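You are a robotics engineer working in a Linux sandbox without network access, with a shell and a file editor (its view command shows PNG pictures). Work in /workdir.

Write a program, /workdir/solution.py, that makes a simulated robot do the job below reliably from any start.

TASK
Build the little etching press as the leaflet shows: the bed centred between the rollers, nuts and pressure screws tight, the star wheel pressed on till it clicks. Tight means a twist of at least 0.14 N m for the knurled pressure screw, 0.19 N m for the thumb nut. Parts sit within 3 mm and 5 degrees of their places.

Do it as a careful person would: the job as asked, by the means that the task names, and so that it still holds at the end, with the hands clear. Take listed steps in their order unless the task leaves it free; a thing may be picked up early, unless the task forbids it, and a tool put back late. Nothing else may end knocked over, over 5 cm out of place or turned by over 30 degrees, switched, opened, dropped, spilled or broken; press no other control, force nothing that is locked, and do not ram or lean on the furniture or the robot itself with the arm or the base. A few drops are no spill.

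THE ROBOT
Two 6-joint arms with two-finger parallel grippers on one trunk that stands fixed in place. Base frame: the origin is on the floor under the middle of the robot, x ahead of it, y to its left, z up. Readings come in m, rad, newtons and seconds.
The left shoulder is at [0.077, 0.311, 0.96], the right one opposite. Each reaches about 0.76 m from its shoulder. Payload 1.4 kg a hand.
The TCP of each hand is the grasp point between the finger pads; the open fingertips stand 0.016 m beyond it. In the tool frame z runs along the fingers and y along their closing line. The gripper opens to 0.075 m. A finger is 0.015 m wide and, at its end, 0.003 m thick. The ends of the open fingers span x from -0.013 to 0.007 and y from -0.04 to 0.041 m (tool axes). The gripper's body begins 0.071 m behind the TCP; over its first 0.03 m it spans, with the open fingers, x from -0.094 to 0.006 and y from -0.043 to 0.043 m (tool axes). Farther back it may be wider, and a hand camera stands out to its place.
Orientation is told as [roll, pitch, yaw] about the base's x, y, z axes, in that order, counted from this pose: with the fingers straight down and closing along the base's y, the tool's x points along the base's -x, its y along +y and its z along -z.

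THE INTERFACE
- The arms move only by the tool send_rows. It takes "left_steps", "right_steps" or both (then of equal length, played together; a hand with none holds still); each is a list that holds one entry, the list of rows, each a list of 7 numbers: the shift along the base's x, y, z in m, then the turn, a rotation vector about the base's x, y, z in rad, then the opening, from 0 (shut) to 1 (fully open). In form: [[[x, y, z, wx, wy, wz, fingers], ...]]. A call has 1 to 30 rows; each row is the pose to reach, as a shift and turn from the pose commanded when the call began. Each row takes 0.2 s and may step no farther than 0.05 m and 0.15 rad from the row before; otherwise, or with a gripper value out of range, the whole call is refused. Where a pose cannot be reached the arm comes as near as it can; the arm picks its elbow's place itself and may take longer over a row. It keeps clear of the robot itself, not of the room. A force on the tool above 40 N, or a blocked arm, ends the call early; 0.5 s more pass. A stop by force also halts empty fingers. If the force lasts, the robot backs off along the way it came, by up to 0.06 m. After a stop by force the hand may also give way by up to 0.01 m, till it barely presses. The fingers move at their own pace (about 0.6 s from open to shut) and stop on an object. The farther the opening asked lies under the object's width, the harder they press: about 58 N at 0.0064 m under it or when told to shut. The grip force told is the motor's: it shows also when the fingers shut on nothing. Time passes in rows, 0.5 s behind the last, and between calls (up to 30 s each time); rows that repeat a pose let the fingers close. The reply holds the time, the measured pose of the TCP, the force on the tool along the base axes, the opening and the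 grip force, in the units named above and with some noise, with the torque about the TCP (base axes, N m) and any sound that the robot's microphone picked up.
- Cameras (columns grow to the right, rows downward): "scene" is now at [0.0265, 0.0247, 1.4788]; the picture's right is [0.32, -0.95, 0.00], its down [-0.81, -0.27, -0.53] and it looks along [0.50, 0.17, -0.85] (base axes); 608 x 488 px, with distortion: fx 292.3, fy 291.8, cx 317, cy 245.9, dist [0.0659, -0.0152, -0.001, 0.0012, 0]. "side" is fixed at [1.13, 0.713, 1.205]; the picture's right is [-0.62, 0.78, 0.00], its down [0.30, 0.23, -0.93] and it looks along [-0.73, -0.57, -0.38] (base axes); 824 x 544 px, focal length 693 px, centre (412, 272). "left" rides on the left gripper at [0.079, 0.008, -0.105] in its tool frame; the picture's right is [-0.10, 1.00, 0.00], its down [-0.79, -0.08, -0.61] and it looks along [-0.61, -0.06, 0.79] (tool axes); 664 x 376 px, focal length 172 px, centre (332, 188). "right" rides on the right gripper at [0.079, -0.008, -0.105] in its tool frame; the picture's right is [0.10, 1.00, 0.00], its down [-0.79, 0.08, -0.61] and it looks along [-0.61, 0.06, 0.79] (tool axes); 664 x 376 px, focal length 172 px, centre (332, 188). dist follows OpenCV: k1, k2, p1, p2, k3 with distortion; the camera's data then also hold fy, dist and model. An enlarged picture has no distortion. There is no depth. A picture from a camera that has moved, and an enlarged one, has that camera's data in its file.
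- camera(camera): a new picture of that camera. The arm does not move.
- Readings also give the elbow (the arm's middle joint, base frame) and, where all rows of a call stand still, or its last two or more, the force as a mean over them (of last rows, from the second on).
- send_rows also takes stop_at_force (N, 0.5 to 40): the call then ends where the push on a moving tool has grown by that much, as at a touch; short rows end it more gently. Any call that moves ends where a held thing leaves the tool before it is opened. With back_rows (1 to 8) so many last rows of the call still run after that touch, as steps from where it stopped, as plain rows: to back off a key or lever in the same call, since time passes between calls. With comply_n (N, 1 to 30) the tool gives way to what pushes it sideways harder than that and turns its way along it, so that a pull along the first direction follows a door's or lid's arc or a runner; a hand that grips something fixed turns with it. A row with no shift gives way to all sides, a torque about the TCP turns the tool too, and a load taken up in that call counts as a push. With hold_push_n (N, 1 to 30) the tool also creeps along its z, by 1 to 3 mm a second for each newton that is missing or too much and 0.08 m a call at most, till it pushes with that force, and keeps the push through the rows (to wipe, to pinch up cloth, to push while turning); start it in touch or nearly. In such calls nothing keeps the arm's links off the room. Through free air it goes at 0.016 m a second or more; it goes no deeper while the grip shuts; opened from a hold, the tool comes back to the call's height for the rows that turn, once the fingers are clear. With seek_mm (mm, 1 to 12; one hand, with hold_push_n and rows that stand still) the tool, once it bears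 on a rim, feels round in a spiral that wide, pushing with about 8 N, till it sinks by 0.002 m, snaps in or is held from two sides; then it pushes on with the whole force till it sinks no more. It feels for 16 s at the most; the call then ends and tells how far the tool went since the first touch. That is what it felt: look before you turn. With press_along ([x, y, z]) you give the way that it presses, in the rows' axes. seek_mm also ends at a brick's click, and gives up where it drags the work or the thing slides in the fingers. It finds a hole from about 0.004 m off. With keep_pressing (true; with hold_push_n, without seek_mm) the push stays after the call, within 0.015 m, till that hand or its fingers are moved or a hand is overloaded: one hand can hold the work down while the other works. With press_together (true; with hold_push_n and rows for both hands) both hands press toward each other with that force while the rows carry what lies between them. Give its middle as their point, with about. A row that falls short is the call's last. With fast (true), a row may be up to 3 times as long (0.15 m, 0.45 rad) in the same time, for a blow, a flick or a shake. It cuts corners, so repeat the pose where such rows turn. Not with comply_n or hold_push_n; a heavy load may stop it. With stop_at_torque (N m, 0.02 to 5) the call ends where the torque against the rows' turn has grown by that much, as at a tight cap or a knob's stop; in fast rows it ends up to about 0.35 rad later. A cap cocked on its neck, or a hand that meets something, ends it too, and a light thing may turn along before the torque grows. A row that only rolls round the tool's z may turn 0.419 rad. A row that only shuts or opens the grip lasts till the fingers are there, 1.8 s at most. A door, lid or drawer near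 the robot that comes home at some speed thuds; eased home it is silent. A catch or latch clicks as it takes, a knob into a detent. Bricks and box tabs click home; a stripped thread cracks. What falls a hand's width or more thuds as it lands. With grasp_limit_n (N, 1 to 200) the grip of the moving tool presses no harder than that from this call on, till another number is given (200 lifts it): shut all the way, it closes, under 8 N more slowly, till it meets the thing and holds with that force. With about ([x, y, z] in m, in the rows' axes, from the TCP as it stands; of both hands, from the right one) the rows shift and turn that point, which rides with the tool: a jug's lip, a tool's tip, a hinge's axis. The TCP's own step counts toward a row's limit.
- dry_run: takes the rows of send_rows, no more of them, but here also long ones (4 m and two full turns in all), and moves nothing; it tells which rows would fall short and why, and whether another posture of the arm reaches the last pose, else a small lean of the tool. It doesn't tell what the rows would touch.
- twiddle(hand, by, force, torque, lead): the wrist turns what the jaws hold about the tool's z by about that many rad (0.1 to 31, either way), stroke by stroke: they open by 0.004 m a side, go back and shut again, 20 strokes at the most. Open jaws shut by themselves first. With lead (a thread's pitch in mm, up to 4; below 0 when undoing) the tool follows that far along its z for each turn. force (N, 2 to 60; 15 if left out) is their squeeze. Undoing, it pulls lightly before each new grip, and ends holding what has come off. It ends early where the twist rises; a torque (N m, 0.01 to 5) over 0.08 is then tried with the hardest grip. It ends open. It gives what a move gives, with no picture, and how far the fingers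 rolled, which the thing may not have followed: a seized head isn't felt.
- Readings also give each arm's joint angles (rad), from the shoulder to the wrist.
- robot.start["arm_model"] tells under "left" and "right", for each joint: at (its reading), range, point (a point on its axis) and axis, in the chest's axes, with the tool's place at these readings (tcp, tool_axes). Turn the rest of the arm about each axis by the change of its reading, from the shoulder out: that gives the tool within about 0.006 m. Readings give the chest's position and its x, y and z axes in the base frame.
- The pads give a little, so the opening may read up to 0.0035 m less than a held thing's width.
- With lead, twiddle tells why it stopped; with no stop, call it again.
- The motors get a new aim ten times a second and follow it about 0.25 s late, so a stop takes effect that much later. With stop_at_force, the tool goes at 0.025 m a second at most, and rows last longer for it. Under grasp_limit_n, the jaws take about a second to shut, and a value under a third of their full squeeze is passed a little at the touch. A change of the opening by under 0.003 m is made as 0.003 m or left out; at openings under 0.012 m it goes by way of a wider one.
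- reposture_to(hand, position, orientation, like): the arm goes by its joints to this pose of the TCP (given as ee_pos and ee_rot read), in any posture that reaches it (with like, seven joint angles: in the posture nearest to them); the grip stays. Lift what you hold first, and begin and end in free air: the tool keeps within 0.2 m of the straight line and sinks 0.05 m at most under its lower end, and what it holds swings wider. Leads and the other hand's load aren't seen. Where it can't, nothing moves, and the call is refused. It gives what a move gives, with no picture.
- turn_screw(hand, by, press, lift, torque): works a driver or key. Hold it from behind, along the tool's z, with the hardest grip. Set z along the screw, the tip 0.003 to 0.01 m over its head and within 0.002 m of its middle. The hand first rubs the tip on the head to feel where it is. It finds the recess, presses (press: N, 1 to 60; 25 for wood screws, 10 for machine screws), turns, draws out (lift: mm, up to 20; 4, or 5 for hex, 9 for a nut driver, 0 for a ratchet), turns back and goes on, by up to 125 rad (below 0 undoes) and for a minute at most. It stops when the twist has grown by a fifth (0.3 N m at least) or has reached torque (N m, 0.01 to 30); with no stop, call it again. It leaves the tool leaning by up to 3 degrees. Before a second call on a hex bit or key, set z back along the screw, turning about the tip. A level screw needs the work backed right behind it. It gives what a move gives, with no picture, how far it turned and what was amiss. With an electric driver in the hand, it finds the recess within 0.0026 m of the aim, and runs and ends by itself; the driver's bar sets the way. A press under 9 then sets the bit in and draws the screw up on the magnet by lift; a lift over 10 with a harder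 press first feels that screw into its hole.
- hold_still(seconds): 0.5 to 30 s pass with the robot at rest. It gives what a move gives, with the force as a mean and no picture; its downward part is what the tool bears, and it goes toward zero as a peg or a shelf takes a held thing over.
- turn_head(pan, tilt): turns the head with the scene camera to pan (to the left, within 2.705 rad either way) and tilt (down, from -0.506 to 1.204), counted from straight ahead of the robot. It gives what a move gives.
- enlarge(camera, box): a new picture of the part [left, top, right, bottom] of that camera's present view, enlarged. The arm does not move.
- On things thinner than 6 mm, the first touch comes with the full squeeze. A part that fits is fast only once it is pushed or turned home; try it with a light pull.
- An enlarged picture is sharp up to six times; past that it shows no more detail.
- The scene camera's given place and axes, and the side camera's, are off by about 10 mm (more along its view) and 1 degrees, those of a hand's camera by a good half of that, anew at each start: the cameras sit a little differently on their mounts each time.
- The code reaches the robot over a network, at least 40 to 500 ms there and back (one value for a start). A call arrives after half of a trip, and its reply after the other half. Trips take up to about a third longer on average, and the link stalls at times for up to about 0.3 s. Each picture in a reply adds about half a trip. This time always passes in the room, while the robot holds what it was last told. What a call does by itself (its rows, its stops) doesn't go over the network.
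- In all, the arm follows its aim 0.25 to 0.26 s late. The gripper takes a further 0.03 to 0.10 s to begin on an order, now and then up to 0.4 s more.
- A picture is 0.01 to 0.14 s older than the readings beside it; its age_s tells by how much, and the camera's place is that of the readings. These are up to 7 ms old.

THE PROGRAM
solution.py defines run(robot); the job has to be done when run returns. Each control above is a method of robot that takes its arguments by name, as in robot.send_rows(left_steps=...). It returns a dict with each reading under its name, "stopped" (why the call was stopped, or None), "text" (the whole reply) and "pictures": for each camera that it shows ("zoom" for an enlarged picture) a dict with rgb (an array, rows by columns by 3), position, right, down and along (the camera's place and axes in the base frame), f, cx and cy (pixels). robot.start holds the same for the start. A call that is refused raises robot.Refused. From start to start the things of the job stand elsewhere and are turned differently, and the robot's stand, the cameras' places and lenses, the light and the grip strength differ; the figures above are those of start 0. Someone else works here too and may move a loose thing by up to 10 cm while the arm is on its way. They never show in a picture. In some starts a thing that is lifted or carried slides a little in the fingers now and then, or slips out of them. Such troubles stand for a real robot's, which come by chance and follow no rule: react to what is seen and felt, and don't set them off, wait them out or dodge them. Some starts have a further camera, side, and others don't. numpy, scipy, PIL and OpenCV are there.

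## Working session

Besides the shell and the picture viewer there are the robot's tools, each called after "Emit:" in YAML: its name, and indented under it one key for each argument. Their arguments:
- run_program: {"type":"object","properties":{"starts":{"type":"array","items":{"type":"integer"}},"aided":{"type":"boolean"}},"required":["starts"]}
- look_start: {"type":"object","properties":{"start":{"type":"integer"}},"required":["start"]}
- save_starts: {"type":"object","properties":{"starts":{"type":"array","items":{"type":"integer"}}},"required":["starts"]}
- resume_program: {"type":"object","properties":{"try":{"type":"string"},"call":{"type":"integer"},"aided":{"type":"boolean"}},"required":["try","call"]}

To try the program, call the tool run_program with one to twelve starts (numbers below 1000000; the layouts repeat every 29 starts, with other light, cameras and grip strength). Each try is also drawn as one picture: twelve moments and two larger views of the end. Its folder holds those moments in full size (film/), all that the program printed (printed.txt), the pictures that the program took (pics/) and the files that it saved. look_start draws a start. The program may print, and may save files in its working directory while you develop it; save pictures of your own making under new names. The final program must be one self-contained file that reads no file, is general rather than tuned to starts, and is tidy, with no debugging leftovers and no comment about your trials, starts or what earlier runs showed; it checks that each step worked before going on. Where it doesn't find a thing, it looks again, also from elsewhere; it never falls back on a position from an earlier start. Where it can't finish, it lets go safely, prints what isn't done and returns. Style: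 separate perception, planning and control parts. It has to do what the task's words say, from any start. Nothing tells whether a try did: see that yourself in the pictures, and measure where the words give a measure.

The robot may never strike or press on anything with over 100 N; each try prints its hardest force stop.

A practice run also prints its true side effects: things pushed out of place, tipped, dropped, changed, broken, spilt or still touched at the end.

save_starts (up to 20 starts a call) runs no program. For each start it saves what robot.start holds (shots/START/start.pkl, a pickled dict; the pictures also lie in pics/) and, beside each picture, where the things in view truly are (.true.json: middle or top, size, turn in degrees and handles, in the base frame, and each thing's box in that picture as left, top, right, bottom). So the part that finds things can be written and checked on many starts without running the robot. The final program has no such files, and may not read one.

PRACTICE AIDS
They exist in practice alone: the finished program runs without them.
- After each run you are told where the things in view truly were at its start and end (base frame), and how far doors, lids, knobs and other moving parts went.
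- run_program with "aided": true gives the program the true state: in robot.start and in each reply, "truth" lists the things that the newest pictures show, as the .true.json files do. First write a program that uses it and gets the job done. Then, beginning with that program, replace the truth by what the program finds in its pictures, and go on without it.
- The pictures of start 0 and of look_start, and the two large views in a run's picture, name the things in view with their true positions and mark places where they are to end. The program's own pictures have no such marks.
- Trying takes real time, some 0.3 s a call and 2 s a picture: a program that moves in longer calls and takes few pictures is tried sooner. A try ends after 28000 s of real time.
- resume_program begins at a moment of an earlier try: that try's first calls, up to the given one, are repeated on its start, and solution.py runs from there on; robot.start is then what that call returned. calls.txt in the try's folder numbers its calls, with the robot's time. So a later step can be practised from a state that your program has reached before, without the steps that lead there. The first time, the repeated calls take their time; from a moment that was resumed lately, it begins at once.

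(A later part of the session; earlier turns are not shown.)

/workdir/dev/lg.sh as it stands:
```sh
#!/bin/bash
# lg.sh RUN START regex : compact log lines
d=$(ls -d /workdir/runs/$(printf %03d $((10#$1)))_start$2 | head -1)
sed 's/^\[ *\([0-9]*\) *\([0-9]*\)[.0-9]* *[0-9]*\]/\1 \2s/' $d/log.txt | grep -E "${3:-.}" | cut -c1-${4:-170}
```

```bash
cd /workdir; dev/lg.sh 046 12 'TRANSFER|MISHAP|SNAP|lifted|width|HEMM|lying.*block|STOP' 170 | tail -42; cat src/i_plans.py
```

```text
59 66s lying 43 scene bearing block r0 0.76 e81 f1530 [396.5, -93.2, 738.4] 58.2
60 66s lying 45 scene bearing block r0 0.80 e89 f1532 [542.1, -331.2, 738.0] 82.1
68 66s SNAPSHOT room call 68
68 66s SNAPSHOT 0 call 68
68 66s TRANSFER long drive roller left 0.876  None tilt 33.142
76 95s width 0.035 [-1.3, -0.6, 0.0]
77 97s lifted [0.2, -1.0, 4.2, 12.7, -6.4, -5.5] [0.6, 0.4, -4.2] [0.01, -0.04, 0.01] [1.05, 11.11, 2.83, 0.51, -2.03, 2.39]
105 136s SNAPSHOT 1 call 105
105 136s TRANSFER bed left 0.970  None tilt 30.000
113 147s width 0.010 [0.8, -0.6, -0.3]
114 149s lifted [1.2, -2.2, 0.9, 8.5, 2.6, -6.1] [0.1, -0.3, -2.8] [0.04, 0.18, -0.05] [-0.3, 4.02, 0.37, 5.85, 2.04, 0.58]
134 176s SNAPSHOT 2 call 134
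134 176s TRANSFER short pressure roller left 0.871  None tilt 35.694
145 194s width 0.035 [0.4, 0.1, 0.4]
146 197s lifted [1.4, 2.2, 1.6, -7.2, -0.7, 6.1] [-0.3, 0.3, -4.2] [0.0, 0.0, 0.0] [1.01, 5.45, 2.05, 1.41, 2.08, -0.57]
177 239s SNAPSHOT 3 call 177
177 239s TRANSFER bearing block right 0.581  None tilt 50.000
180 250s lying 92 right bearing block r0 0.85 e183 f536 [394.5, -93.0, 736.7] 58.1
186 257s width 0.022 [-0.2, 0.7, -0.7]
187 259s lifted [3.1, 0.5, -0.2, -0.8, 10.7, 8.2] [0.7, 0.7, -2.8] [0.0, -0.05, -0.01] [-1.14, 2.47, -0.09, 9.43, 2.89, 2.03]
214 292s SNAPSHOT 4 call 214
214 292s TRANSFER bearing block right 0.562  [0.44, -0.24] tilt 15.000
216 300s lying 105 right bearing block r0 0.90 e241 f673 [541.5, -331.2, 738.6] 82.3
223 307s width 0.022 [-2.0, 0.1, 0.3]
224 310s STOP stopped in row 8 (right hand): the held thing left the tool; the commanded pose is now the measured one
226 311s lifted [-0.0, -1.4, 0.4, 1.0, 0.0, 0.0] [0.7, -0.5, 0.2] [0.0, 0.0, 0.04] [0.13, 6.23, -10.08, 2.8, 0.09, 0.43]
226 311s MISHAP the bearing block is not in the hand
226 311s SNAPSHOT mishap226 call 226
235 321s lying 110 scene bearing block r90 0.79 e84 f1538 [433.4, -330.9, 749.0] 60.8
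236 321s MISHAP no hand can bring a bearing block to its place
236 321s SNAPSHOT mishap236 call 236
241 321s MISHAP no hand can bring a bearing block to its place
241 321s SNAPSHOT mishap241 call 241
246 321s MISHAP no hand can bring a bearing block to its place
246 321s SNAPSHOT mishap246 call 246
# ======================================================================================
# Planning: where to look from, how to hold a part and where to put it down
# ======================================================================================
def tool_axes(yaw, tilt, roll=0.0):
    return rot_z(yaw) @ rot_y(-tilt) @ rot_x(roll) @ FINGERS_DOWN


def parked(chain):
    """A posture beside the work, out of the other arm's way and out of the head's sight."""
    s = side_of(chain.hand)
    return chain.joints(pose(tool_axes(s * 55 * DEG, 15 * DEG), (0.22, s * 0.52, 1.03)))


def viewpoints(chain, mount, room, target, ranges, lowest):
    """All postures of a coarse grid from which the hand's camera has the target between the open fingers."""
    yaw, tilt, roll, away = (a.ravel() for a in np.meshgrid(np.arange(-80, 81, 16) * DEG, np.arange(0, 71, 10) * DEG,
                                                           np.arange(-30, 31, 15) * DEG, ranges))
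    axes = tool_axes(chain.bearing(target) + yaw, tilt, roll)
    places = target - away[:, None] * (axes @ unit([-0.25, 0, 1])) - axes @ mount[:3, 3]
    q = chain.joints(pose(axes, places))
    q = q[(chain.margin(q) > 0.15) & (places[:, 2] > lowest)]
    if not len(q):
        return q
    beside, under = room.clearance(chain, q, hand_balls(chain.hand, FULL_OPENING) + [0, 0, 0, 0.02])
    return q[(beside > 0.025) & (under > 0.03)]


def lookout(bench, chain, mount, target):
    """A posture from which the hand's camera has a steep and free view of a point on the table, or None."""
    q = viewpoints(chain, mount, bench.room(), target, (0.22, 0.28, 0.35), bench.table + 0.08)
    if not len(q):
        return None
    sights = (chain.tool(q) @ mount)[:, :3, 3] - target
    free = bench.room().gap(target + sights[:, None] * np.linspace(0.1, 0.8, 20)[:, None], 0.0)
    worth = sights[:, 2] / np.linalg.norm(sights, axis=1) + 15 * free
    return q[worth.argmax()] if free[worth.argmax()] > 0 else None


def varied(postures, start, count):
    """Some of the postures that differ most, in an order that makes for short ways from the start."""
    spans = np.linalg.norm(postures[:, None] - postures, axis=2)
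    chosen = [int(spans.mean(1).argmin())]
    while len(chosen) < min(count, len(postures)):
        chosen.append(int(spans[chosen].min(0).argmax()))
    tours = ([start] + [postures[k] for k in order] for order in itertools.permutations(chosen))
    return min(tours, key=lambda tour: np.abs(np.diff(tour, axis=0)).max(1).sum())[1:]


class Seat:
    """A part's place in the stand's frame, and the straight way there along the part's own z.

    way: how far out (mm) that way begins, where the part may first touch, and where the fit gets close.
    slack: the shifts (mm) and turns (degrees), in the stand's axes, that may stay when it sets out.
    fall: how far it may be left to slide down by itself where the hand can't follow."""

    def __init__(self, kind, at, way, slack, fall=0):
        self.kind, self.at, self.slack, self.out = kind, at, slack, at[:3, 2]
        self.upright = self.out[2] > 0.5
        self.hover, self.entry, self.throat, self.fall = np.r_[way, fall] / 1000


ROLLER_SLACK = (0.7, 0.6, 2), (0.8, 20, 0.6)
THREAD_SLACK = (0.4, 0.4, 1.5), (1.2, 1.2, 20)
BED_SEAT = Seat(BED, mm(0, 0, 89.7), (88, 60, 59), ((1, 0.5, 2), (1.5, 0.8, 0.35)))
LEFT_SCREW, RIGHT_SCREW = (Seat(SCREW, mm(0, y, 148.3), (27, 17.7, 17), THREAD_SLACK) for y in (59, -59))
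LEAFLET = (
    [Seat(DRIVE_ROLLER, mm(0, 0, 71.7), (97, 86, 77), ROLLER_SLACK, fall=12)],
    [BED_SEAT],
    [Seat(PRESSURE_ROLLER, mm(0, 0, 113.6), (55, 44, 35), ROLLER_SLACK)],
    [Seat(BLOCK, mm(0, y, 119.5), (40, 30.2, 24.5), ((0.6, 0.6, 2), (2, 2, 2))) for y in (59, -59)],
    [Seat(BRIDGE, mm(0, y, 150), (32, 20, 19.3), ((0.45, 0.45, 1.5), (2, 1, 0.5))) for y in (59, -59)],
    [Seat(NUT, mm(44, y, 161.8), (20, 9, 8), THREAD_SLACK) for y in (59, -59)],
    [Seat(NUT, mm(-44, y, 161.8), (20, 9, 8), THREAD_SLACK) for y in (59, -59)],
    [LEFT_SCREW],
    [RIGHT_SCREW],
    [Seat(WHEEL, mm(0, -70, 71.7) @ UPRIGHT, (32, 20.3, 19.5), ((0.5, 1.5, 0.5), (1.5, 20, 1.5)))])
PICK_HOVER, TURN_HOVER = 0.04, 0.022
PICK_SPARE, RELEASE_SPARE, TURN_SPARE = 0.016, 0.008, 0.012
FEASIBLE = 0.15
BRACE_POINT, FINGERTIP = np.array([0, 0.066, 0.048]), np.array([0.001, 0, 0.0145])


def alike_grasps(kind, grasps):
    """Tool poses in the part's frame: a row for each way to hold it, a column for each turn that is alike."""
    return kind.alike[None] @ grasps[:, None]


def resting_ease(room, chain, at, grasps, opening):
    """How easily a hand takes a part from a pose on the table, or leaves it there, by each of the grasps."""
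    return room.ease(chain, moved(at, max(room.table - at[2, 3], 0) * EZ) @ grasps, opening, PICK_HOVER * EZ)


def seating_ease(bench, chain, seat, grasps):
    out = bench.stand[:3, :3] @ seat.out
    return bench.room().ease(chain, moved(bench.stand @ seat.at, out * seat.fall) @ grasps,
                             seat.kind.width + RELEASE_SPARE, out * (seat.hover - seat.fall))


def easiest_seat(bench, arm, seats):
    """Of the seats the one to which an arm most easily brings what it holds, or None."""
    eases = {seat: seating_ease(bench, arm.chain, seat, seat.kind.alike @ inverse(arm.grip)).max()
             for seat in seats if seat.kind is arm.held.kind}
    return max((seat for seat in eases if eases[seat] > FEASIBLE), key=eases.get, default=None)


def seating_turn(bench, chain, seat, grip):
    """Of the turns in which a held part may sit the easiest; for a nut or a screw, with room to turn it on."""
    kind, grasps = seat.kind, seat.kind.alike @ inverse(grip)
    reach = np.clip(chain.margin(chain.joints(bench.stand @ seat.at @ grasps)), 0, 0.2)
    eases = seating_ease(bench, chain, seat, grasps) + 0.1 * reach
    if kind in (NUT, SCREW):
        eases = eases * (1 + np.min([np.roll(eases, k) for k in range(1, 5)], 0))
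    log('bring ease', float(eases.max()))
    return kind.alike[middling(eases)]


def merits(grasps):
    """Of two ways to hold a part, that near its middle and with the more upright fingers is the better."""
    off = np.linalg.norm(apply(grasps, PINCH[None])[:, 0, :2], axis=1)
    return 1 - 6 * (off - off.min()) - 0.3 * np.abs(np.arccos(-grasps[:, 2, 2]) - 15 * DEG)


def jointly(*eases):
    least = np.min(eases, 0)
    return (least > FEASIBLE) * (least + 0.2 * np.mean(eases, 0))


def middling(eases):
    """The index of the best of a ring of values; of equal ones, that with the best neighbours."""
    around = sum(np.roll(eases, k) / (1 + abs(k)) for k in range(-4, 5))
    return int((eases + 0.02 * around).argmax())


class Transfer:
    """One hand takes a thing by a grasp, and brings it to a seat or else to a spot on the table."""

    def __init__(self, worth, hand, thing, grasp, seat=None, spot=None, makeshift=False):
        self.worth, self.hand, self.thing, self.grasp = worth, hand, thing, grasp
        self.seat, self.spot, self.makeshift = seat, spot, makeshift
        self.opening = holds(thing)[makeshift][2]


def best_of(transfers):
    return max((t for t in transfers if t.worth > 0), key=lambda t: t.worth, default=None)


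def direct_transfer(bench, chains, seats):
    """The easiest way to fill one of the seats without putting the part down between, or None."""
    kind, options = seats[0].kind, []
    grasps = alike_grasps(kind, kind.grasps)
    for hand, chain in chains.items():
        puts = [seating_ease(bench, chain, seat, grasps).max(1) for seat in seats]
        for thing in bench.loose(kind) if np.max(puts) > FEASIBLE else ():
            take = resting_ease(bench.room(), chain, thing.at, grasps, kind.width + PICK_SPARE)
            for seat, put in zip(seats, puts):
                worth = jointly(take.max(1), put) * merits(kind.grasps)
                k = worth.argmax()
                options.append(Transfer(worth[k], hand, thing, grasps[k, middling(take[k])], seat))
    return best_of(options)


def regrasp(bench, chains, thing, at):
    """The easiest way to take hold of a fitted part that is at a pose, or None."""
    kind, options = thing.kind, []
    grasps = alike_grasps(kind, kind.grasps)
    for hand, chain in chains.items():
        take = resting_ease(bench.room([thing]), chain, at, grasps, kind.width + PICK_SPARE)
        worth = jointly(take.max(1)) * merits(kind.grasps)
        k = worth.argmax()
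        options.append(Transfer(worth[k], hand, thing, grasps[k, middling(take[k])]))
    return best_of(options)


def free_spots(bench, thing, rest, count=24):
    """Poses, well spread over the ground that the kit covers, in which the thing would rest clear of all else."""
    kind, room = thing.kind, bench.room([thing])
    grid = np.array([(x, y, bench.table) for x in np.arange(0.2, 0.66, 0.02) for y in np.arange(-0.4, 0.6, 0.02)])
    grid = grid[bench.covers(grid) & (room.gap(grid[:, None], min(kind.radius, 0.035)) > 0.025)]
    chosen = [int(np.linalg.norm(grid - [0.36, bench.stand[1, 3], bench.table], axis=1).argmin())] if len(grid) else []
    while 0 < len(chosen) < min(count, len(grid)):
        chosen.append(int(np.linalg.norm(grid[:, None] - grid[chosen], axis=2).min(1).argmax()))
    balls, yaws = solid_balls(kind.solids), np.arange(0, rest.yaws.max() + 0.01, 30 * DEG)
    spots = [spot for place in grid[chosen] for spot in rest.poses(place, yaws)]
    return [spot for spot in spots if room.gap(apply(spot, balls[:, :3]), balls[:, 3]) > 0.015]


def aside_spot(bench, chain, thing, grasp, width):
    """The spot at which a hand most easily leaves what it holds; for want of a better, where that came from."""
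    spots, room = [thing.at] + free_spots(bench, thing, thing.kind.on_table), bench.room()
    eases = [resting_ease(room, chain, spot, thing.kind.alike @ grasp, width + RELEASE_SPARE).max() for spot in spots]
    eases[0] *= 0.01 if thing.kind is SCREW else 1
    return spots[int(np.argmax(eases))]


def best_few(worths, count=10):
    order = np.argsort(-worths)
    good = order[worths[order] > 0]
    return good[::max(1, len(good) // count)] if len(good) > 3 * count else good[:count]


def holds(thing):
    """The ways to take a part from the table: whether only makeshift, the grasps, and the fingers' opening."""
    kind, others = thing.kind, FALLEN_GRASPS if thing.fallen else MAKESHIFT_GRASPS
    return [(False, kind.grasps, kind.width + PICK_SPARE)] + ([(True, *others[kind])] if kind in others else [])


def staging_transfer(bench, chains, seats, things=None, later=None):
    """A way to move a part to where, on the bench as it is later, some hand can take it for a seat; or None."""
    kind, options, later = seats[0].kind, [], later or bench
    proper, finals = alike_grasps(kind, kind.grasps), {}
    for chain in chains.values():
        put = np.max([seating_ease(later, chain, seat, proper).max(1) for seat in seats], 0)
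        rows = best_few(jointly(put) * merits(kind.grasps))
        if len(rows):
            finals[chain] = proper[rows], put[rows], merits(kind.grasps)[rows]

    def promise(thing, spot):
        room, opening = later.room([thing]), kind.width + PICK_SPARE
        return max(((jointly(resting_ease(room, chain, spot, grasps, opening).max(1), put) * merit).max()
                    for chain, (grasps, put, merit) in finals.items()), default=0)

    ways = sorted(((*way, thing) for thing in things or bench.loose(kind) for way in holds(thing)), key=lambda w: w[0])
    for (makeshift, singles, opening, thing), hand in itertools.product(ways, HANDS):
        if makeshift and best_of(options) and best_of(options).worth > 0.5:
            break
        room, grasps = bench.room([thing]), alike_grasps(kind, singles)
        take = resting_ease(room, chains[hand], thing.at, grasps, opening)
        rows = best_few(jointly(take.max(1)) * merits(singles))
        for spot in free_spots(bench, thing, kind.on_table) if len(rows) else ():
            leave = resting_ease(room, chains[hand], spot, grasps[rows], opening).max(1)
            worth = jointly(take[rows].max(1), leave) * merits(singles)[rows] * (0.6 if makeshift else 1)
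            if worth.max() > 0:
                k = rows[worth.argmax()]
                worth = worth.max() * promise(thing, spot) * (1 - 0.3 * apart(spot, thing.at)[0])
                options.append(Transfer(worth, hand, thing, grasps[k, middling(take[k])], None, spot, makeshift))
    return best_of(options)


def righting_transfer(bench, chains, seats):
    """A way to turn a fallen part most of the way up or, failing that, to bring it nearer to a hand; or None."""
    kind, options = seats[0].kind, []
    fallen = [thing for thing in bench.loose(kind) if thing.fallen]
    for angle in (78, 64, 50, 0):
        for thing, chain in itertools.product(fallen, chains.values()):
            (singles, opening), room = FALLEN_GRASPS[kind], bench.room([thing])
            grasps, way = alike_grasps(kind, singles), kind.on_table.turn - thing.rest.turn
            turn = thing.rest.turn + unit(way) * min(angle * DEG, norm(way))
            take = resting_ease(room, chain, thing.at, grasps, opening)
            rows = np.flatnonzero(take.max(1) > FEASIBLE)
            landing = Rest(kind.mesh, kind.spot, turn / DEG, range(360))
            for spot in free_spots(bench, thing, landing, 12) if len(rows) else ():
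                worth = jointly(take[rows].max(1), resting_ease(room, chain, spot, grasps[rows], opening).max(1))
                worth *= 1 - 2 * abs(norm((spot[:3, 3] - chain.shoulder)[:2]) - 0.35)
                k = rows[worth.argmax()]
                options.append(Transfer(worth.max(), chain.hand, thing, grasps[k, middling(take[k])], None, spot, True))
        if best_of(options):
            log('righting', angle)
            break
    return best_of(options)


def foreseen(bench, kind, stand):
    """The bench as it will be, with the stand at a pose, when it is a kind's turn."""
    earlier = PARTS[:PARTS.index(kind)]
    fitted = [Thing(seat.kind, seat.at, True) for seats in LEAFLET for seat in seats if seat.kind in earlier]
    return Sketch(stand, [t for t in bench.things if t.kind not in earlier] + fitted)


def taking_ease(room, chains, thing):
    return max(resting_ease(room, chain, thing.at, alike_grasps(thing.kind, singles), opening).max()
               for chain in chains.values() for _, singles, opening in holds(thing))


def hemmed_in(bench, chains, thing):
    """Whether it is the press that keeps the hands from a loose part."""
    free = taking_ease(bench.room([thing, STAND] + bench.fitted()), chains, thing)
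    return taking_ease(bench.room([thing]), chains, thing) < min(0.7 * free, 0.35)


def roomier_stand(bench, chains, thing):
    """The nearest pose to either side in which the stand lets a hand at a loose part."""
    balls, others = solid_balls(STAND.solids), bench.room([STAND] + bench.fitted())
    stands = [bench.stand @ shift(y=y / 100) for y in range(-10, 11) if abs(y) > 1]
    stands = [bench.stand] + [at for at in stands if others.gap(apply(at, balls[:, :3]), balls[:, 3]) > 0.003]
    return max(stands, key=lambda at: min(taking_ease(Sketch(at, bench.things).room([thing]), chains, thing), 0.45)
               - apart(at, bench.stand)[0])


def relay_transfer(bench, chains, seats):
    """For the left screw, which only the left hand can reach: the right hand stands it in the right bridge."""
    return direct_transfer(bench, chains, [RIGHT_SCREW]) if seats == [LEFT_SCREW] else None


def heading(tool):
    """The direction, seen from above, in which the fingers of a leaning hand point."""
    return math.atan2(-tool[0, 1], tool[1, 1])


class Stroke:
    """The swing of a hand about an upright thread: a grasp, and the headings from which and to which it goes."""
    STEP = 5 * DEG

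    def __init__(self, bench, chain, thing, at, drop, grasps):
        self.hand, self.worth = chain.hand, 0.0
        yaws = chain.bearing(at[:3, 3]) + np.arange(-22, 23) * self.STEP
        tools = pose(rot_z(yaws), at[:3, 3] - drop * EZ)[None] @ grasps[:, None]
        eases = bench.room([thing]).ease(chain, tools, thing.kind.width + TURN_SPARE, drop * EZ, 0.0025)
        hovers = chain.margin(chain.joints(moved(tools, (drop + TURN_HOVER) * EZ))) > 0.1
        for grasp, ease, hover in zip(grasps, eases, hovers):
            for least in (0.8, 0.65, 0.5, 0.35, 0.2):
                edges = np.flatnonzero(np.diff(np.r_[0, ease > least, 0]))
                for first, after in edges.reshape(-1, 2):
                    worth = (after - 1 - first) * self.STEP * least * hover[(first + after - 1) // 2]
                    if worth > self.worth:
                        self.worth, self.grasp, self.begin, self.end = worth, grasp, yaws[after - 1], yaws[first]

    def tools(self, at, yaws, deeper=0.0):
        return pose(rot_z(yaws), at[:3, 3]) @ shift(deeper) @ self.grasp


def swing(begin, end, step):
    """Angles from begin to end, no more than step apart, easing in and out."""
    count = int(abs(end - begin) / step) + 2
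    speeds = np.minimum(np.minimum(np.arange(1, count + 1), np.arange(count, 0, -1)) / 2, 1)
    return begin + (end - begin) * np.cumsum(speeds) / speeds.sum()


def brace(bench, chain):
    """The tool pose in which the shut fingers best bear against the hand's own side of the stand, or None."""
    yaw, tilt, spin = (a.ravel() * DEG for a in np.meshgrid(np.arange(-90, 1, 10), np.arange(20, 81, 10),
                                                            np.arange(-90, 91, 30)))
    side = side_of(chain.hand)
    axes, out = tool_axes(side * yaw, tilt) @ rot_z(spin), side * bench.stand[:3, 1]
    tools = bench.stand @ pose(axes, BRACE_POINT * [1, side, 1] - axes @ FINGERTIP)
    worth = bench.room().ease(chain, moved(tools, 0.009 * out), 0.0, 0.03 * out) * (0.2 - tools[:, :3, 2] @ out)
    return tools[worth.argmax()] if worth.max() > 0.03 else None
```

```bash
cd /workdir && cat src/c_parts.py
```

```text
# ======================================================================================
# The kit and the gripper: shapes for seeing, solids for planning. Sizes are in mm.
# ======================================================================================
def stand_mesh():
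    side = [(80, 14.5), (80, 23.5), (66, 33.6), (57.2, 51), (54.1, 79), (54.1, 149.9), (9.4, 149.9), (6.4, 146.9)]
    side += arc(0, 71.3, 6.4, 0, -60, 2)
    plate = prism(side + [(0, 64.9)] + [(-x, z) for x, z in side[::-1]], -7, 7, 0.9)
    window = prism(arc(30, 117.6, 11.1, 0, 180, 5) + arc(30, 71.5, 11.1, 180, 360, 5), -7, 7, 0.9, hole=True)
    stud = lathe([(2.85, 149.9), (2.85, 168.6), (1.9, 170.2)], 12)
    post = lathe([(4.8, 14.5), (4.8, 82.4)], 12)
    half = join(join(plate, window, window.at(mm(-60))).at(mm(0, 59) @ UPRIGHT), stud.at(mm(44, 59)),
                stud.at(mm(-44, 59)), prism(rectangle(6, 46.2, 1.5, 1), 82.4, 88.9).at(mm(84)),
                post.at(mm(84, 34)), post.at(mm(84, -34)))
    return join(half, half.at(HALF_TURN), prism(rectangle(112, 66, 6.7), 2.5, 14.5, 1.1))


def roller_mesh(end):
    return lathe([(5, -end), (5.8, 0.8 - end), (5.8, -50.1), (7.8, -50.1), (7.8, -45), (18, -45), (18, 45), (7.8, 45),
                  (7.8, 50.1), (5.8, 50.1), (5.8, 65.2), (5, 66)], 28).at(Z_TO_Y)


def bed_mesh():
    handle = prism(rectangle(5, 25, 1.5, 1), 5, 21.7, 1).at(mm(104))
    return join(prism(rectangle(110, 50.5, 3), 0, 5), handle, handle.at(HALF_TURN))


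def block_mesh():
    side = [(4.75, 0), (6.05, 1.25), (6.05, 26.75), (4.75, 28)]
    web = prism(side + [(-x, z) for x, z in side[::-1]], -7.5, 7.5).at(UPRIGHT)
    flange = prism(rectangle(13, 2), 3.1, 25, 0.75).at(mm(0, 9.5))
    return join(web, flange, flange.at(HALF_TURN))


def bridge_mesh():
    hole = lathe([(3.42, 0), (3.42, 11.55), (3.87, 12)], 14, hole=True)
    return join(prism(rectangle(55, 10.95, 4), 0, 12, 0.55), hole.at(mm(44)), hole.at(mm(-44)),
                lathe([(9.4, 12), (9.4, 15.5), (8.9, 16)], 20),
                lathe([(4.05, 12), (4.05, 15.55), (4.5, 16)], 16, hole=True)).softened()


def nut_mesh():
    return join(lathe([(7.44, 0), (7.44, 5.05), (12.95, 5.05), (12.95, 14.72), (12.67, 15)], 28),
                lathe([(3.4, 0), (3.4, 14.6), (3.8, 15)], 14, hole=True)).softened()


def screw_mesh():
    return lathe([(3, 0), (4, 1), (4, 19.4), (7.6, 19.4), (7.6, 22), (4, 22), (4, 38.3), (14.8, 38.3), (14.8, 51)], 28)


def wheel_mesh():
    spoke = join(lathe([(3.5, 12), (3.5, 50.5)], 12).at(Z_TO_X), ball(7.75).at(mm(54.5))).at(mm(0, 0, 7.5))
    return join(lathe([(13, 0.5), (13, 25), (11, 27)], 24), *(spoke.at(m) for m in turns(4)))


def cradle_mesh():
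    top = [(70, 14), (50, 14), (38, 2), (26, 14)]
    rail = prism([(70, 0)] + top + [(-x, z) for x, z in top[::-1]] + [(-70, 0)], -5, 5).at(mm(0, 36) @ UPRIGHT)
    return join(rail, rail.at(HALF_TURN), prism(rectangle(10, 31), 0, 6))


def fingers_mesh(width):
    stations = ((-61.5, -90.4, 21.6), (-52.6, -88.4, 20.7), (-46.6, -70.9, 18.9), (-38.6, -52.4, 16),
                (-28.6, -44.2, 12.4), (-18.6, -35.8, 8.7), (-8.6, -27.3, 5.9), (1.4, -18.8, 4.9),
                (11.9, -6.1, 3.6), (13.4, -3.7, 2.6))
    halves = []
    for way in (1, -1):
        rings = []
        for z, back, thickness in stations:
            front, inner = 5.6 + 0.0143 * (13.4 - z), 500 * width - 0.2 + 0.05 * (13.4 - z)
            ring = [(front, inner + thickness), (back, inner + thickness), (back, inner), (front, inner)]
            rings.append([(x / 1000, way * y / 1000, z / 1000) for x, y in ring[::way]])
        halves.append(loft(rings))
    both = join(*halves)
    low = both.ends[:, :, 2].min(1) > -0.055
    return Mesh(both.corners, both.normals, both.signs, both.ends[low], both.sides[low], both.sharp[low] & False)


def gripper_screen(width):
    return join(fingers_mesh(width), prism(rectangle(50, 45), -140, -62).at(mm(-44))).without_edges()


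def turns(count, axis=2):
    return pose(axis_turn(axis, np.arange(count) * 2 * math.pi / count))


def box(x, y, z, radius=0.0, frame=np.eye(4)):
    """A solid from the ranges of its core along x, y, z, grown by radius across z."""
    spans = np.array([x, y, z], float) / 1000
    return frame @ shift(*spans.mean(1)), np.ptp(spans, axis=1) / 2, radius / 1000


def rod(radius, low, high, frame=np.eye(4)):
    return box((0, 0), (0, 0), (low, high), radius, frame)


def both_ways(*solids):
    return [(m @ frame, half, radius) for frame, half, radius in solids for m in turns(2)]


SHOULDER_BEAM = box((-100, 180), (-460, 460), (730, 895))
PINCH, NAIL = np.array([0.001, 0.0, 0.007]), np.array([0.004, 0.0, 0.0145])


def pinches(points, yaws, tilts, by=PINCH):
    """Tool poses that bring a place between the fingertips to the points (mm) at the angles given (degrees)."""
    yaw, tilt = (a.ravel() * DEG for a in np.meshgrid(yaws, tilts, indexing="ij"))
    axes = rot_z(yaw) @ rot_y(-tilt) @ FINGERS_DOWN
    return np.concatenate([pose(axes, np.array(point) / 1000 - axes @ by) for point in points])


class Rest:
    """A way for a part to lie on the table, with the point spot of it over the place.

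    turn: from upright, in degrees. yaws: those worth trying. lift: by what bears it, in mm."""

    def __init__(self, mesh, spot, turn, yaws, lift=0):
        self.turn, self.yaws, self.lift = np.array(turn) * DEG, np.array(yaws) * DEG, lift / 1000
        self.axes = rot(self.turn)
        x, y, z = self.axes @ spot
        self.at = pose(self.axes, (-x, -y, self.lift - (mesh.corners @ self.axes[2]).min()))
        self.height = z + self.at[2, 3]

    def poses(self, place, yaws=None):
        return [flat_pose(*place, yaw) @ self.at for yaw in (self.yaws if yaws is None else yaws)]

    def levelled(self, at):
        """The nearest pose in which the part lies exactly this way."""
        yaw = yaw_of(at[:3, :3] @ self.axes.T) if len(self.yaws) > 1 else 0
        return pose(rot_z(yaw) @ self.axes, at[:3, 3])


class Kind:
    """What is known of a sort of part.

    patch: the colour, the least and the most area (mm2) and the height (mm) of the patch that gives it away.
    alike: the turns that leave it the same. axis: the one that it is round about.
    grasps: the tool poses that hold it, at the opening width. rests: how it is laid out, and how else it may lie."""

    def __init__(self, name, count, mesh, solids, rests, patch=(None, 0, 0, 0), alike=turns(2), axis=None, grasps=None,
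                 width=0):
        self.name, self.count, self.mesh, self.solids, self.patch = name, count, mesh, solids, patch[:3]
        self.alike, self.axis, self.grasps, self.width, self.spot = alike, axis, grasps, width / 1000, patch[3] / 1000 * EZ
        self.rests = [Rest(mesh, self.spot, *rest) for rest in rests]
        self.on_table = next((rest for rest in self.rests if not rest.lift), None)
        corners = mesh.corners.reshape(-1, 3)
        self.bounds = np.array(list(itertools.product(*zip(corners.min(0), corners.max(0)))))
        self.middle = self.bounds.mean(0)
        self.radius = float(np.linalg.norm(corners - self.middle, axis=1).max())

    def nearest(self, at, near):
        """The pose that looks the same as at and is turned least from near."""
        if self.axis is None or self is WHEEL:
            return at
        spin = rotvec(at[:3, :3].T @ near[:3, :3])[self.axis]
        return at @ pose(axis_turn(self.axis, spin))

    def squared(self, grip):
        """The pose in the tool's frame in which both pads lie flat against the part, if grip is near it."""
        if self.axis is None:
            across, centres = grip[:3, :3] @ self.grasps[0][:3, 1], apply(self.alike @ self.grasps[0], PINCH[None])[:, 0]
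        else:
            across, centres = EY - grip[1, self.axis] * grip[:3, self.axis], np.zeros((1, 3))
        turn = turn_onto(across * np.sign(across[1]), EY)
        flat = turned_about(grip, PINCH, turn)
        off = min(apply(flat, centres)[:, 1], key=abs)
        return moved(flat, -off * EY) if norm(turn) < min(0.12, 0.004 / self.radius) and abs(off) < 0.004 else grip


def upright(period=1, step=1, lift=0):
    return (0, 0, 0), range(0, period, step), lift


def tipped(degrees, axis=EY, period=360):
    return degrees * axis, range(0, period, 15)


TILTS, STEEP_TILTS, ALL_ROUND = np.arange(-10, 51, 5), np.arange(-10, 61, 5), np.arange(-180, 180, 7.5)
ROLLER_GRASPS = pinches([(0, y, 3) for y in range(-16, 17, 4)], (90, -90), np.arange(15, 41, 5))
STAND = Kind("stand", 1, stand_mesh(), both_ways(
    box((-54, 54), (52, 66), (0, 150)), box((-80, 80), (52, 66), (0, 34)), box((78, 90), (-46, 46), (0, 89)),
    rod(5, 150, 172, mm(44, 59)), rod(5, 150, 172, mm(-44, 59))) + [box((-112, 112), (-66, 66), (0, 15))],
    [upright(180, 10, lift=2.5)], ("green", 9000, 50000, 50))
DRIVE_ROLLER = Kind("long drive roller", 1, roller_mesh(90.3), [rod(18, -45, 45, Z_TO_Y), rod(6, -90, 66, Z_TO_Y)],
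                    [upright(360, 8, lift=7), upright(360, 8)], ("steel", 500, 3500, 8), turns(48, 1), 1,
                    ROLLER_GRASPS, 36)
PRESSURE_ROLLER = Kind("short pressure roller", 1, roller_mesh(66), [rod(18, -45, 45, Z_TO_Y), rod(6, -66, 66, Z_TO_Y)],
                       [upright(180, 6, lift=7), upright(180, 6)], ("steel", 500, 3500, 8),
                       np.concatenate([turns(48, 1), HALF_TURN @ turns(48, 1)]), 1, ROLLER_GRASPS, 36)
BED = Kind("bed", 1, bed_mesh(), [box((-110, 110), (-50, 50), (0, 5))] + both_ways(box((99, 109), (-25, 25), (0, 22))),
           [upright(180, 6)], ("brown", 7000, 30000, 5), grasps=pinches([(-104, 0, 19)], (90, -90), TILTS), width=10)
BLOCK = Kind("bearing block", 2, block_mesh(), [box((-13, 13), (-11.5, 11.5), (0, 28))],
             [upright(180, 15), tipped(21.5), tipped(90, period=180), tipped(90, EX, 180)], ("brass", 120, 1600, 14),
             grasps=pinches([(0, 0, 24.5)], (0,), TILTS), width=23)
BRIDGE = Kind("bridge", 2, bridge_mesh(), [box((-51, 51), (-7, 7), (0, 11), 4), rod(9.5, 0, 16)],
              [upright(180, 10), tipped(90, EX), tipped(179, EX, 180)], ("red", 500, 4000, 9),
              grasps=pinches([(x, 0, 11.5) for x in (0, -22, -44)], (0,), TILTS[:-1]), width=22)
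NUT = Kind("thumb nut", 4, nut_mesh(), [rod(13, 5, 15), rod(7.6, 0, 5)],
           [upright(), tipped(42.5), tipped(90), tipped(179, period=1)], ("brass", 120, 1600, 10), turns(36), 2,
           pinches([(0, 0, 11)], (0,), STEEP_TILTS), 26)
SCREW = Kind("pressure screw", 2, screw_mesh(), [rod(14.7, 39, 51), rod(4, 0, 39), rod(8, 17, 21)],
             [upright(lift=2), tipped(74), tipped(90), tipped(179, period=1)], ("black", 200, 1400, 45), turns(36), 2,
             pinches([(0, 0, 45)], (0,), np.arange(-10, 76, 5)), 29)
WHEEL = Kind("star wheel", 1, wheel_mesh(), [rod(13, 0, 27)] + both_ways(
    rod(3.5, 0, 50, mm(0, 0, 7.5) @ Z_TO_X), rod(3.5, 0, 50, mm(0, 0, 7.5) @ Z_TO_Y),
    rod(7.7, 0, 15.5, mm(54.5)), rod(7.7, 0, 15.5, mm(0, 54.5))), [upright(90, 8)], ("green", 250, 1400, 16), turns(36), 2,
    pinches([(0, 0, 24)], (0,), TILTS), 26)
HOLDER = Kind("screw holder", 1, prism(rectangle(52, 22, 3.5, 2), 0, 19.5), [box((-52, 52), (-22, 22), (0, 20))],
              [upright(180, 10)])
CRADLE = Kind("roller cradle", 1, cradle_mesh(),
              both_ways(box((-70, 70), (31, 41), (0, 14))) + [box((-10, 10), (-31, 31), (0, 6))], [upright(180, 10)])
MAKESHIFT_GRASPS = {
    BLOCK: (pinches([(0, 0, 20)], range(0, 180, 10), (0, 15, 30, 40, 45, 50, 55)), 0.048),
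    BRIDGE: (np.concatenate([pinches([(0, 0, 12)], range(0, 180, 6), (0, 15, 30, 40, 45, 50, 54), NAIL),
                             pinches([(-48, 0, 3)], range(-24, 25, 8), (30, 40, 45, 50), NAIL)]), 0.04)}
FALLEN_GRASPS = {
    BLOCK: (pinches([(0, 0, 14)], (0, 90), ALL_ROUND), 0.044),
    BRIDGE: (np.concatenate([pinches([(-22, 0, 4)], (0,), ALL_ROUND),
                             mm(-22, 0, 6) @ UPRIGHT @ pinches([(0, 0, 0)], (0, 180), ALL_ROUND)]), 0.036),
    NUT: (pinches([(0, 0, 9)], (0,), ALL_ROUND, (PINCH + NAIL) / 2), 0.042),
    SCREW: (pinches([(0, 0, 44)], (0,), ALL_ROUND, (PINCH + NAIL) / 2), 0.045)}
PARTS = (DRIVE_ROLLER, PRESSURE_ROLLER, BED, BLOCK, BRIDGE, NUT, SCREW, WHEEL)
```

```bash
cd /workdir && cat dev/off.py && cat src/f_bench.py src/h_room.py
```

```text
from harness import *;import glob
from PIL import Image
from mont import mont
class R: calls=0;t=0
ROBOT[0]=R()
def load(f):
    j=json.load(open(f));j['rgb']=np.array(Image.open(f[:-5]+'.png').convert('RGB'));return j
def run_dir(r,s): return f'/workdir/runs/{r:03d}_start{s}'
def pic_of(r,s,call):
    d=run_dir(r,s);n=[int(l.split()[0]) for l in open(d+'/calls.txt') if l.split() and l.split()[0].isdigit() and ('enlarge' in l)]
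    fs=sorted((f for f in glob.glob(d+'/pics/*_zoom.json') if not f.endswith('true.json')),key=lambda f:int(os.path.basename(f).split('_')[0]))
    assert len(n)==len(fs),(len(n),len(fs))
    return load(fs[n.index(call)])
def state(r,s,name): os.chdir('/tmp');return restore(run_dir(r,s)+f'/state_{name}.pkl')
def show(items,cols=2,w=700):
    fs=[]
    for k,im in enumerate(items): fs.append(f'/tmp/s{k}.jpg');cv2.imwrite(fs[-1],im)
    mont(fs,cols,'/workdir/dev/v/a.png',w,list(range(len(fs))))
# ======================================================================================
# Perception: what is on the table
# ======================================================================================
class Thing:
    """A part at a pose. Once it is fitted to the press the pose counts from the stand."""

    def __init__(self, kind, at, fitted=False, rest=None):
        self.kind, self.at, self.fitted, self.carried, self.rest = kind, at, fitted, False, rest or kind.rests[0]

    @property
    def fallen(self):
        return self.rest.turn.any()


class Bench:
    """What is believed to be where."""

    def __init__(self, calibration):
        self.calibration, self.things, self.ground = calibration, [], np.zeros((0, 2), np.float32)

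    def note_ground(self):
        """Wherever things lie there is table; so there is between them."""
        feet = [apply(at, kind.bounds)[:, :2] for kind, at in self.placed()]
        self.ground = cv2.convexHull(np.concatenate([self.ground] + feet).astype(np.float32))[:, 0]

    def covers(self, points):
        return np.array([cv2.pointPolygonTest(self.ground, (float(x), float(y)), False) >= 0 for x, y, _ in points])

    @property
    def stand(self):
        return self.calibration.stand()

    @property
    def table(self):
        return self.stand[2, 3]

    def fitted(self):
        return [t for t in self.things if t.fitted]

    def occupant(self, seat):
        return next((t for t in self.fitted() if t.kind is seat.kind and apart(t.at, seat.at)[0] < 0.02), None)

    def press(self, without=()):
        """The stand with the parts on it as one kind. Of the parts only the bridges, which sit firm, show edges."""
        parts = [(t.kind.mesh if t.kind is BRIDGE else t.kind.mesh.without_edges()).at(t.at)
                 for t in self.fitted() if t not in without]
        return Kind(STAND.name, 1, join(STAND.mesh, *parts), STAND.solids, [])

    def loose(self, kind):
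        return [t for t in self.things if t.kind is kind and not t.fitted]

    def lacking(self):
        return [kind for kind in PARTS if sum(t.kind is kind for t in self.things) < kind.count]

    def placed(self, without=()):
        """The kind and the pose of everything but the things named and those in a hand."""
        stand = self.stand
        rest = [(t.kind, stand @ t.at if t.fitted else t.at) for t in self.things
                if t not in without and not t.carried]
        return rest if STAND in without else [(STAND, stand)] + rest

    def room(self, without=()):
        solids = [solid for kind, at in self.placed(without) for solid in placed_solids(kind, at)]
        return Room(self.table, solids + [SHOULDER_BEAM])

    def screen(self, camera, centre, radius, without=()):
        """In a camera's frame, the meshes that may hide some of a ball."""
        back, sight = inverse(camera), centre - camera[:3, 3]
        meshes = []
        for kind, at in self.placed(without):
            middle = apply(at, kind.middle) - camera[:3, 3]
            share = np.clip(middle @ sight / (sight @ sight), 0, 1)
            if norm(middle - share * sight) < kind.radius + share * radius:
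                meshes.append(kind.mesh.without_edges().at(back @ at))
        return meshes


class Sketch(Bench):
    """A bench as it might be."""
    stand = None

    def __init__(self, stand, things):
        super().__init__(None)
        self.stand, self.things = stand, things


def ground_colour(pixels):
    """The table's colour, from pixels of which the lighter half mostly shows it."""
    return np.median(pixels[pixels.sum(1) >= np.median(pixels.sum(1))], 0) * 0.96


def colour_masks(rgb, table_colour):
    """The pixels of each of the kit's colours, told by how they differ from the table's."""
    red, green, blue = np.log((cv2.GaussianBlur(rgb, (0, 0), 0.8) + 5.0) / (table_colour + 5.0)).transpose(2, 0, 1)
    warm, cool, light = red - green, blue - green, (red + green + blue) / 3
    return {"green": (warm < -0.18) & (light < -0.2),
            "brown": (warm > 0.12) & (warm < 0.36) & (np.abs(cool) < 0.11) & (light < -0.18),
            "red": (warm > 0.45) & (cool > -0.12),
            "brass": (cool < -0.42) & (warm < 0.35),
            "black": (light < -0.72) & (np.abs(warm) < 0.17) & (cool > 0.03),
            "steel": (cool > 0.085) & (warm < -0.02) & (light > -0.05)}


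def within_reach(points):
    return (points[..., 0] > 0.15) & np.any(
        [np.linalg.norm(points[..., :2] - shoulder_of(hand)[:2], axis=-1) < 0.76 for hand in HANDS], 0)


class Shot(View):
    """A view with its camera's best known pose and, in the camera's frame, the meshes that ride before it."""

    def __init__(self, picture, name, calibration, near=()):
        super().__init__(picture)
        self.name, self.near = name, list(near)
        self.camera = calibration.camera(name, self.told)

    def cast(self, pixels, height):
        """Where the pixels' rays meet a level plane."""
        rays = self.rays(pixels) @ self.camera[:3, :3].T
        return self.camera[:3, 3] + rays * (height - self.camera[2, 3]) / np.minimum(rays[..., 2:], -0.02)

    def pixels(self, points):
        return self.project(apply(inverse(self.camera), points))

    def screen(self, bench, kind, at, without):
        meshes = self.near + bench.screen(self.camera, apply(at, kind.middle), kind.radius, without)
        return join(*meshes) if meshes else None

    def patches(self, table):
        """By colour, the middle pixel and the area in square metres of each patch within the arms' reach."""
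        grid = np.stack(np.meshgrid(*map(np.arange, self.size)), -1)
        ground = self.cast(grid, table)
        inside = within_reach(ground)
        if inside.sum() < 100:
            return {}
        masks = colour_masks(self.rgb, ground_colour(self.rgb[inside]))
        found = {}
        for colour, mask in masks.items():
            joined = cv2.morphologyEx(np.uint8(mask & inside), cv2.MORPH_CLOSE, np.ones((3, 3), np.uint8))
            _, _, stats, middles = cv2.connectedComponentsWithStats(joined)
            ranges = np.linalg.norm(self.cast(middles, table) - self.camera[:3, 3], axis=1)
            found[colour] = list(zip(middles, stats[:, cv2.CC_STAT_AREA] * (ranges / self.f) ** 2))[1:]
        return found
# ======================================================================================
# Planning: how much room the arm has
# ======================================================================================
def finger_balls():
    """Balls (x, y, z, radius in mm) that fill a finger whose inner face is at y = 0."""
    heights, backs, halves = (-52, -39, -19, 1, 14.4), (-92, -60, -38, -19, -5), (10.5, 8, 4.4, 2.5, 1.6)
    balls = []
    for z in (14.4, 10, 5, -1, -8, -17, -27, -39, -52):
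        radius, back = np.interp(z, heights, halves), np.interp(z, heights, backs)
        count = int((7 - back) / max(1.4 * radius, 6.5)) + 1
        balls += [(x, radius + 0.05 * (14 - z), z, radius) for x in np.linspace(back + radius, 7 - radius, count)]
    return np.array(balls) / 1000


FINGER_BALLS = finger_balls()
BODY_BALLS = np.array([(x, y, -77, 11) for x in np.linspace(-81, -6, 6) for y in (-34, 34)]
                      + [(x, y, -70, 5) for x in (-90, 1) for y in np.linspace(-38, 38, 11)]
                      + [(x, y, -77, 11) for x in (-81, -6) for y in (-17, 0, 17)]
                      + [(-44, 0, z, 34) for z in (-100, -135, -170)] + [(-76, 0, -100, 19)]
                      + [(x, 3, -120, 9) for x in np.linspace(-2, 62, 6)] + [(87, 9, -119, 22)]) / 1000
LINK_BALLS = ((2, np.array([(x, 0, 60, 42) for x in (60, 110, 160, 205, 245)]) / 1000),
              (3, np.array([(0, 0, -37, 42), (50, 0, -74, 36), (75, 0, -74, 36)]) / 1000))
STEADY_ELBOW = 1.0


def hand_balls(hand, width):
    one = FINGER_BALLS + [0, width / 2, 0, 0]
    return np.concatenate([one, one * [1, -1, 1, 1], BODY_BALLS * [1, side_of(hand), 1, 1]])


def solid_balls(solids):
    """Balls that roughly fill the solids."""
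    balls = []
    for frame, half, grown in solids:
        half = half + [grown, grown, 0]
        radius = max(half.min(), 0.006)
        lines = [np.linspace(-1, 1, int(h / radius) + 1) * (h - radius) if h > radius else [0] for h in half]
        balls += [np.r_[apply(frame, p), radius] for p in itertools.product(*lines)]
    return np.array(balls)


def placed_solids(kind, at):
    return [(at @ frame, half, grown) for frame, half, grown in kind.solids]


def gaps(points, solid):
    frame, half, grown = solid
    over = np.abs((points - frame[:3, 3]) @ frame[:3, :3]) - half
    across = np.hypot(*np.maximum(over[:, :2], 0).T) + np.minimum(over[:, :2].max(1), 0) - grown
    return np.hypot(np.maximum(across, 0), np.maximum(over[:, 2], 0)) + np.minimum(np.maximum(across, over[:, 2]), 0)


class Room:
    """The table's height and the solids on it."""
    FAR = 0.03

    def __init__(self, table, solids):
        self.table, self.solids = table, solids

    def gap(self, centres, radii):
        """For each set of balls the least gap to a solid, up to FAR."""
        points, radii = centres.reshape(-1, 3), np.broadcast_to(radii, centres.shape[:-1]).ravel()
        least = np.full(len(points), self.FAR)
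        low, high = points.min(0) - 0.07, points.max(0) + 0.07
        for solid in self.solids:
            frame, half, grown = solid
            extent = np.abs(frame[:3, :3]) @ (half + [grown, grown, 0])
            if (frame[:3, 3] + extent < low).any() or (frame[:3, 3] - extent > high).any():
                continue
            near = np.flatnonzero(points[:, 2] - radii < frame[2, 3] + extent[2] + self.FAR)
            least[near] = np.minimum(least[near], gaps(points[near], solid) - radii[near])
        return least.reshape(centres.shape[:-1]).min(-1)

    def clearance(self, chain, q, balls):
        """For each posture the gap of the arm, with these balls on its tool, to the solids and to the table."""
        links = chain.links(q)
        groups = [(links[-1], balls)] + [(links[k], some) for k, some in LINK_BALLS]
        centres = np.concatenate([apply(m, some[:, :3]) for m, some in groups], -2)
        radii = np.concatenate([some[:, 3] for _, some in groups])
        return self.gap(centres, radii), (centres[..., 2] - radii).min(-1) - self.table

    def ease(self, chain, tools, width, way, ample=0.005):
        """From 0 (impossible) to 1: how freely the hand gets to each tool pose by the shift way, backwards."""
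        flat, balls = tools.reshape(-1, 4, 4), hand_balls(chain.hand, width)
        ends = [chain.joints(moved(flat, way * share)) for share in (0, 1)]
        result = np.clip(np.min([np.minimum(chain.margin(q) / 0.25, (q[:, 2] - JOINT_LOW[2]) / STEADY_ELBOW)
                                 for q in ends], 0), 0, 1) ** 0.5
        for share in np.linspace(0, 1, int(norm(way) / 0.008) + 2):
            left = np.flatnonzero(result > 0)
            if len(left):
                beside, under = self.clearance(chain, chain.joints(moved(flat[left], way * share)), balls)
                result[left] = np.minimum(result[left], np.clip(beside / ample, 0, 1) * (under > -0.001))
        return result.reshape(tools.shape[:-2])

    def route(self, chain, start, goal, balls):
        """Postures from start to goal, over the things on the table."""
        best = None
        for height in self.table + np.array([0, 0.08, 0.14, 0.2, 0.24, 0.28, 0.32]):
            path = densified(chain, [start, raised(chain, start, height), raised(chain, goal, height), goal], 0.008)
            gap = np.minimum(*self.clearance(chain, path, balls))
            run = np.arange(len(path)) * 0.008
            wanted = np.minimum(0.022, np.minimum(gap[0] + 0.25 * run, gap[-1] + 0.25 * run[::-1])) - 0.002
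            spare = (gap - wanted).min()
            if best is None or spare > best[0] + 0.001:
                best = spare, path
            if spare >= 0:
                break
        return best[1]


def raised(chain, q, height):
    """The posture with the tool lifted to a height, drawn in and leaning outward as far as that takes."""
    tool = chain.tool(q)
    if tool[2, 3] >= height:
        return q
    outward = rot_z(chain.bearing(tool[:3, 3]))
    lean, back = (a.ravel() for a in np.meshgrid(np.arange(5) * 0.12, np.arange(25) * 0.01))
    places = np.r_[tool[:2, 3], height] - back[:, None] * outward[:, 0]
    postures = chain.joints(pose(outward @ rot_y(-lean) @ outward.T @ tool[:3, :3], places))
    return postures[np.argmin(back + 0.15 * lean + 10 * np.maximum(0.08 - chain.margin(postures), 0))]


def path_lengths(chain, path):
    """The length run up to each posture; a turn of the tool by 3 rad counts as 1 m."""
    tools = chain.tool(path)
    distance, angle = apart(tools[:-1], tools[1:])
    return np.r_[0, np.cumsum(np.maximum(distance, angle / 3) + 1e-9)]


def resampled(path, run, marks):
    return np.stack([np.interp(marks, run, joint) for joint in np.transpose(path)], -1)


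def densified(chain, postures, step):
    """Evenly spaced postures on the straight lines, in joint space, through those given."""
    fine = resampled(postures, np.arange(len(postures)), np.linspace(0, len(postures) - 1, 20 * len(postures) - 19))
    run = path_lengths(chain, fine)
    return resampled(fine, run, np.linspace(0, run[-1], int(run[-1] / step) + 2))
```

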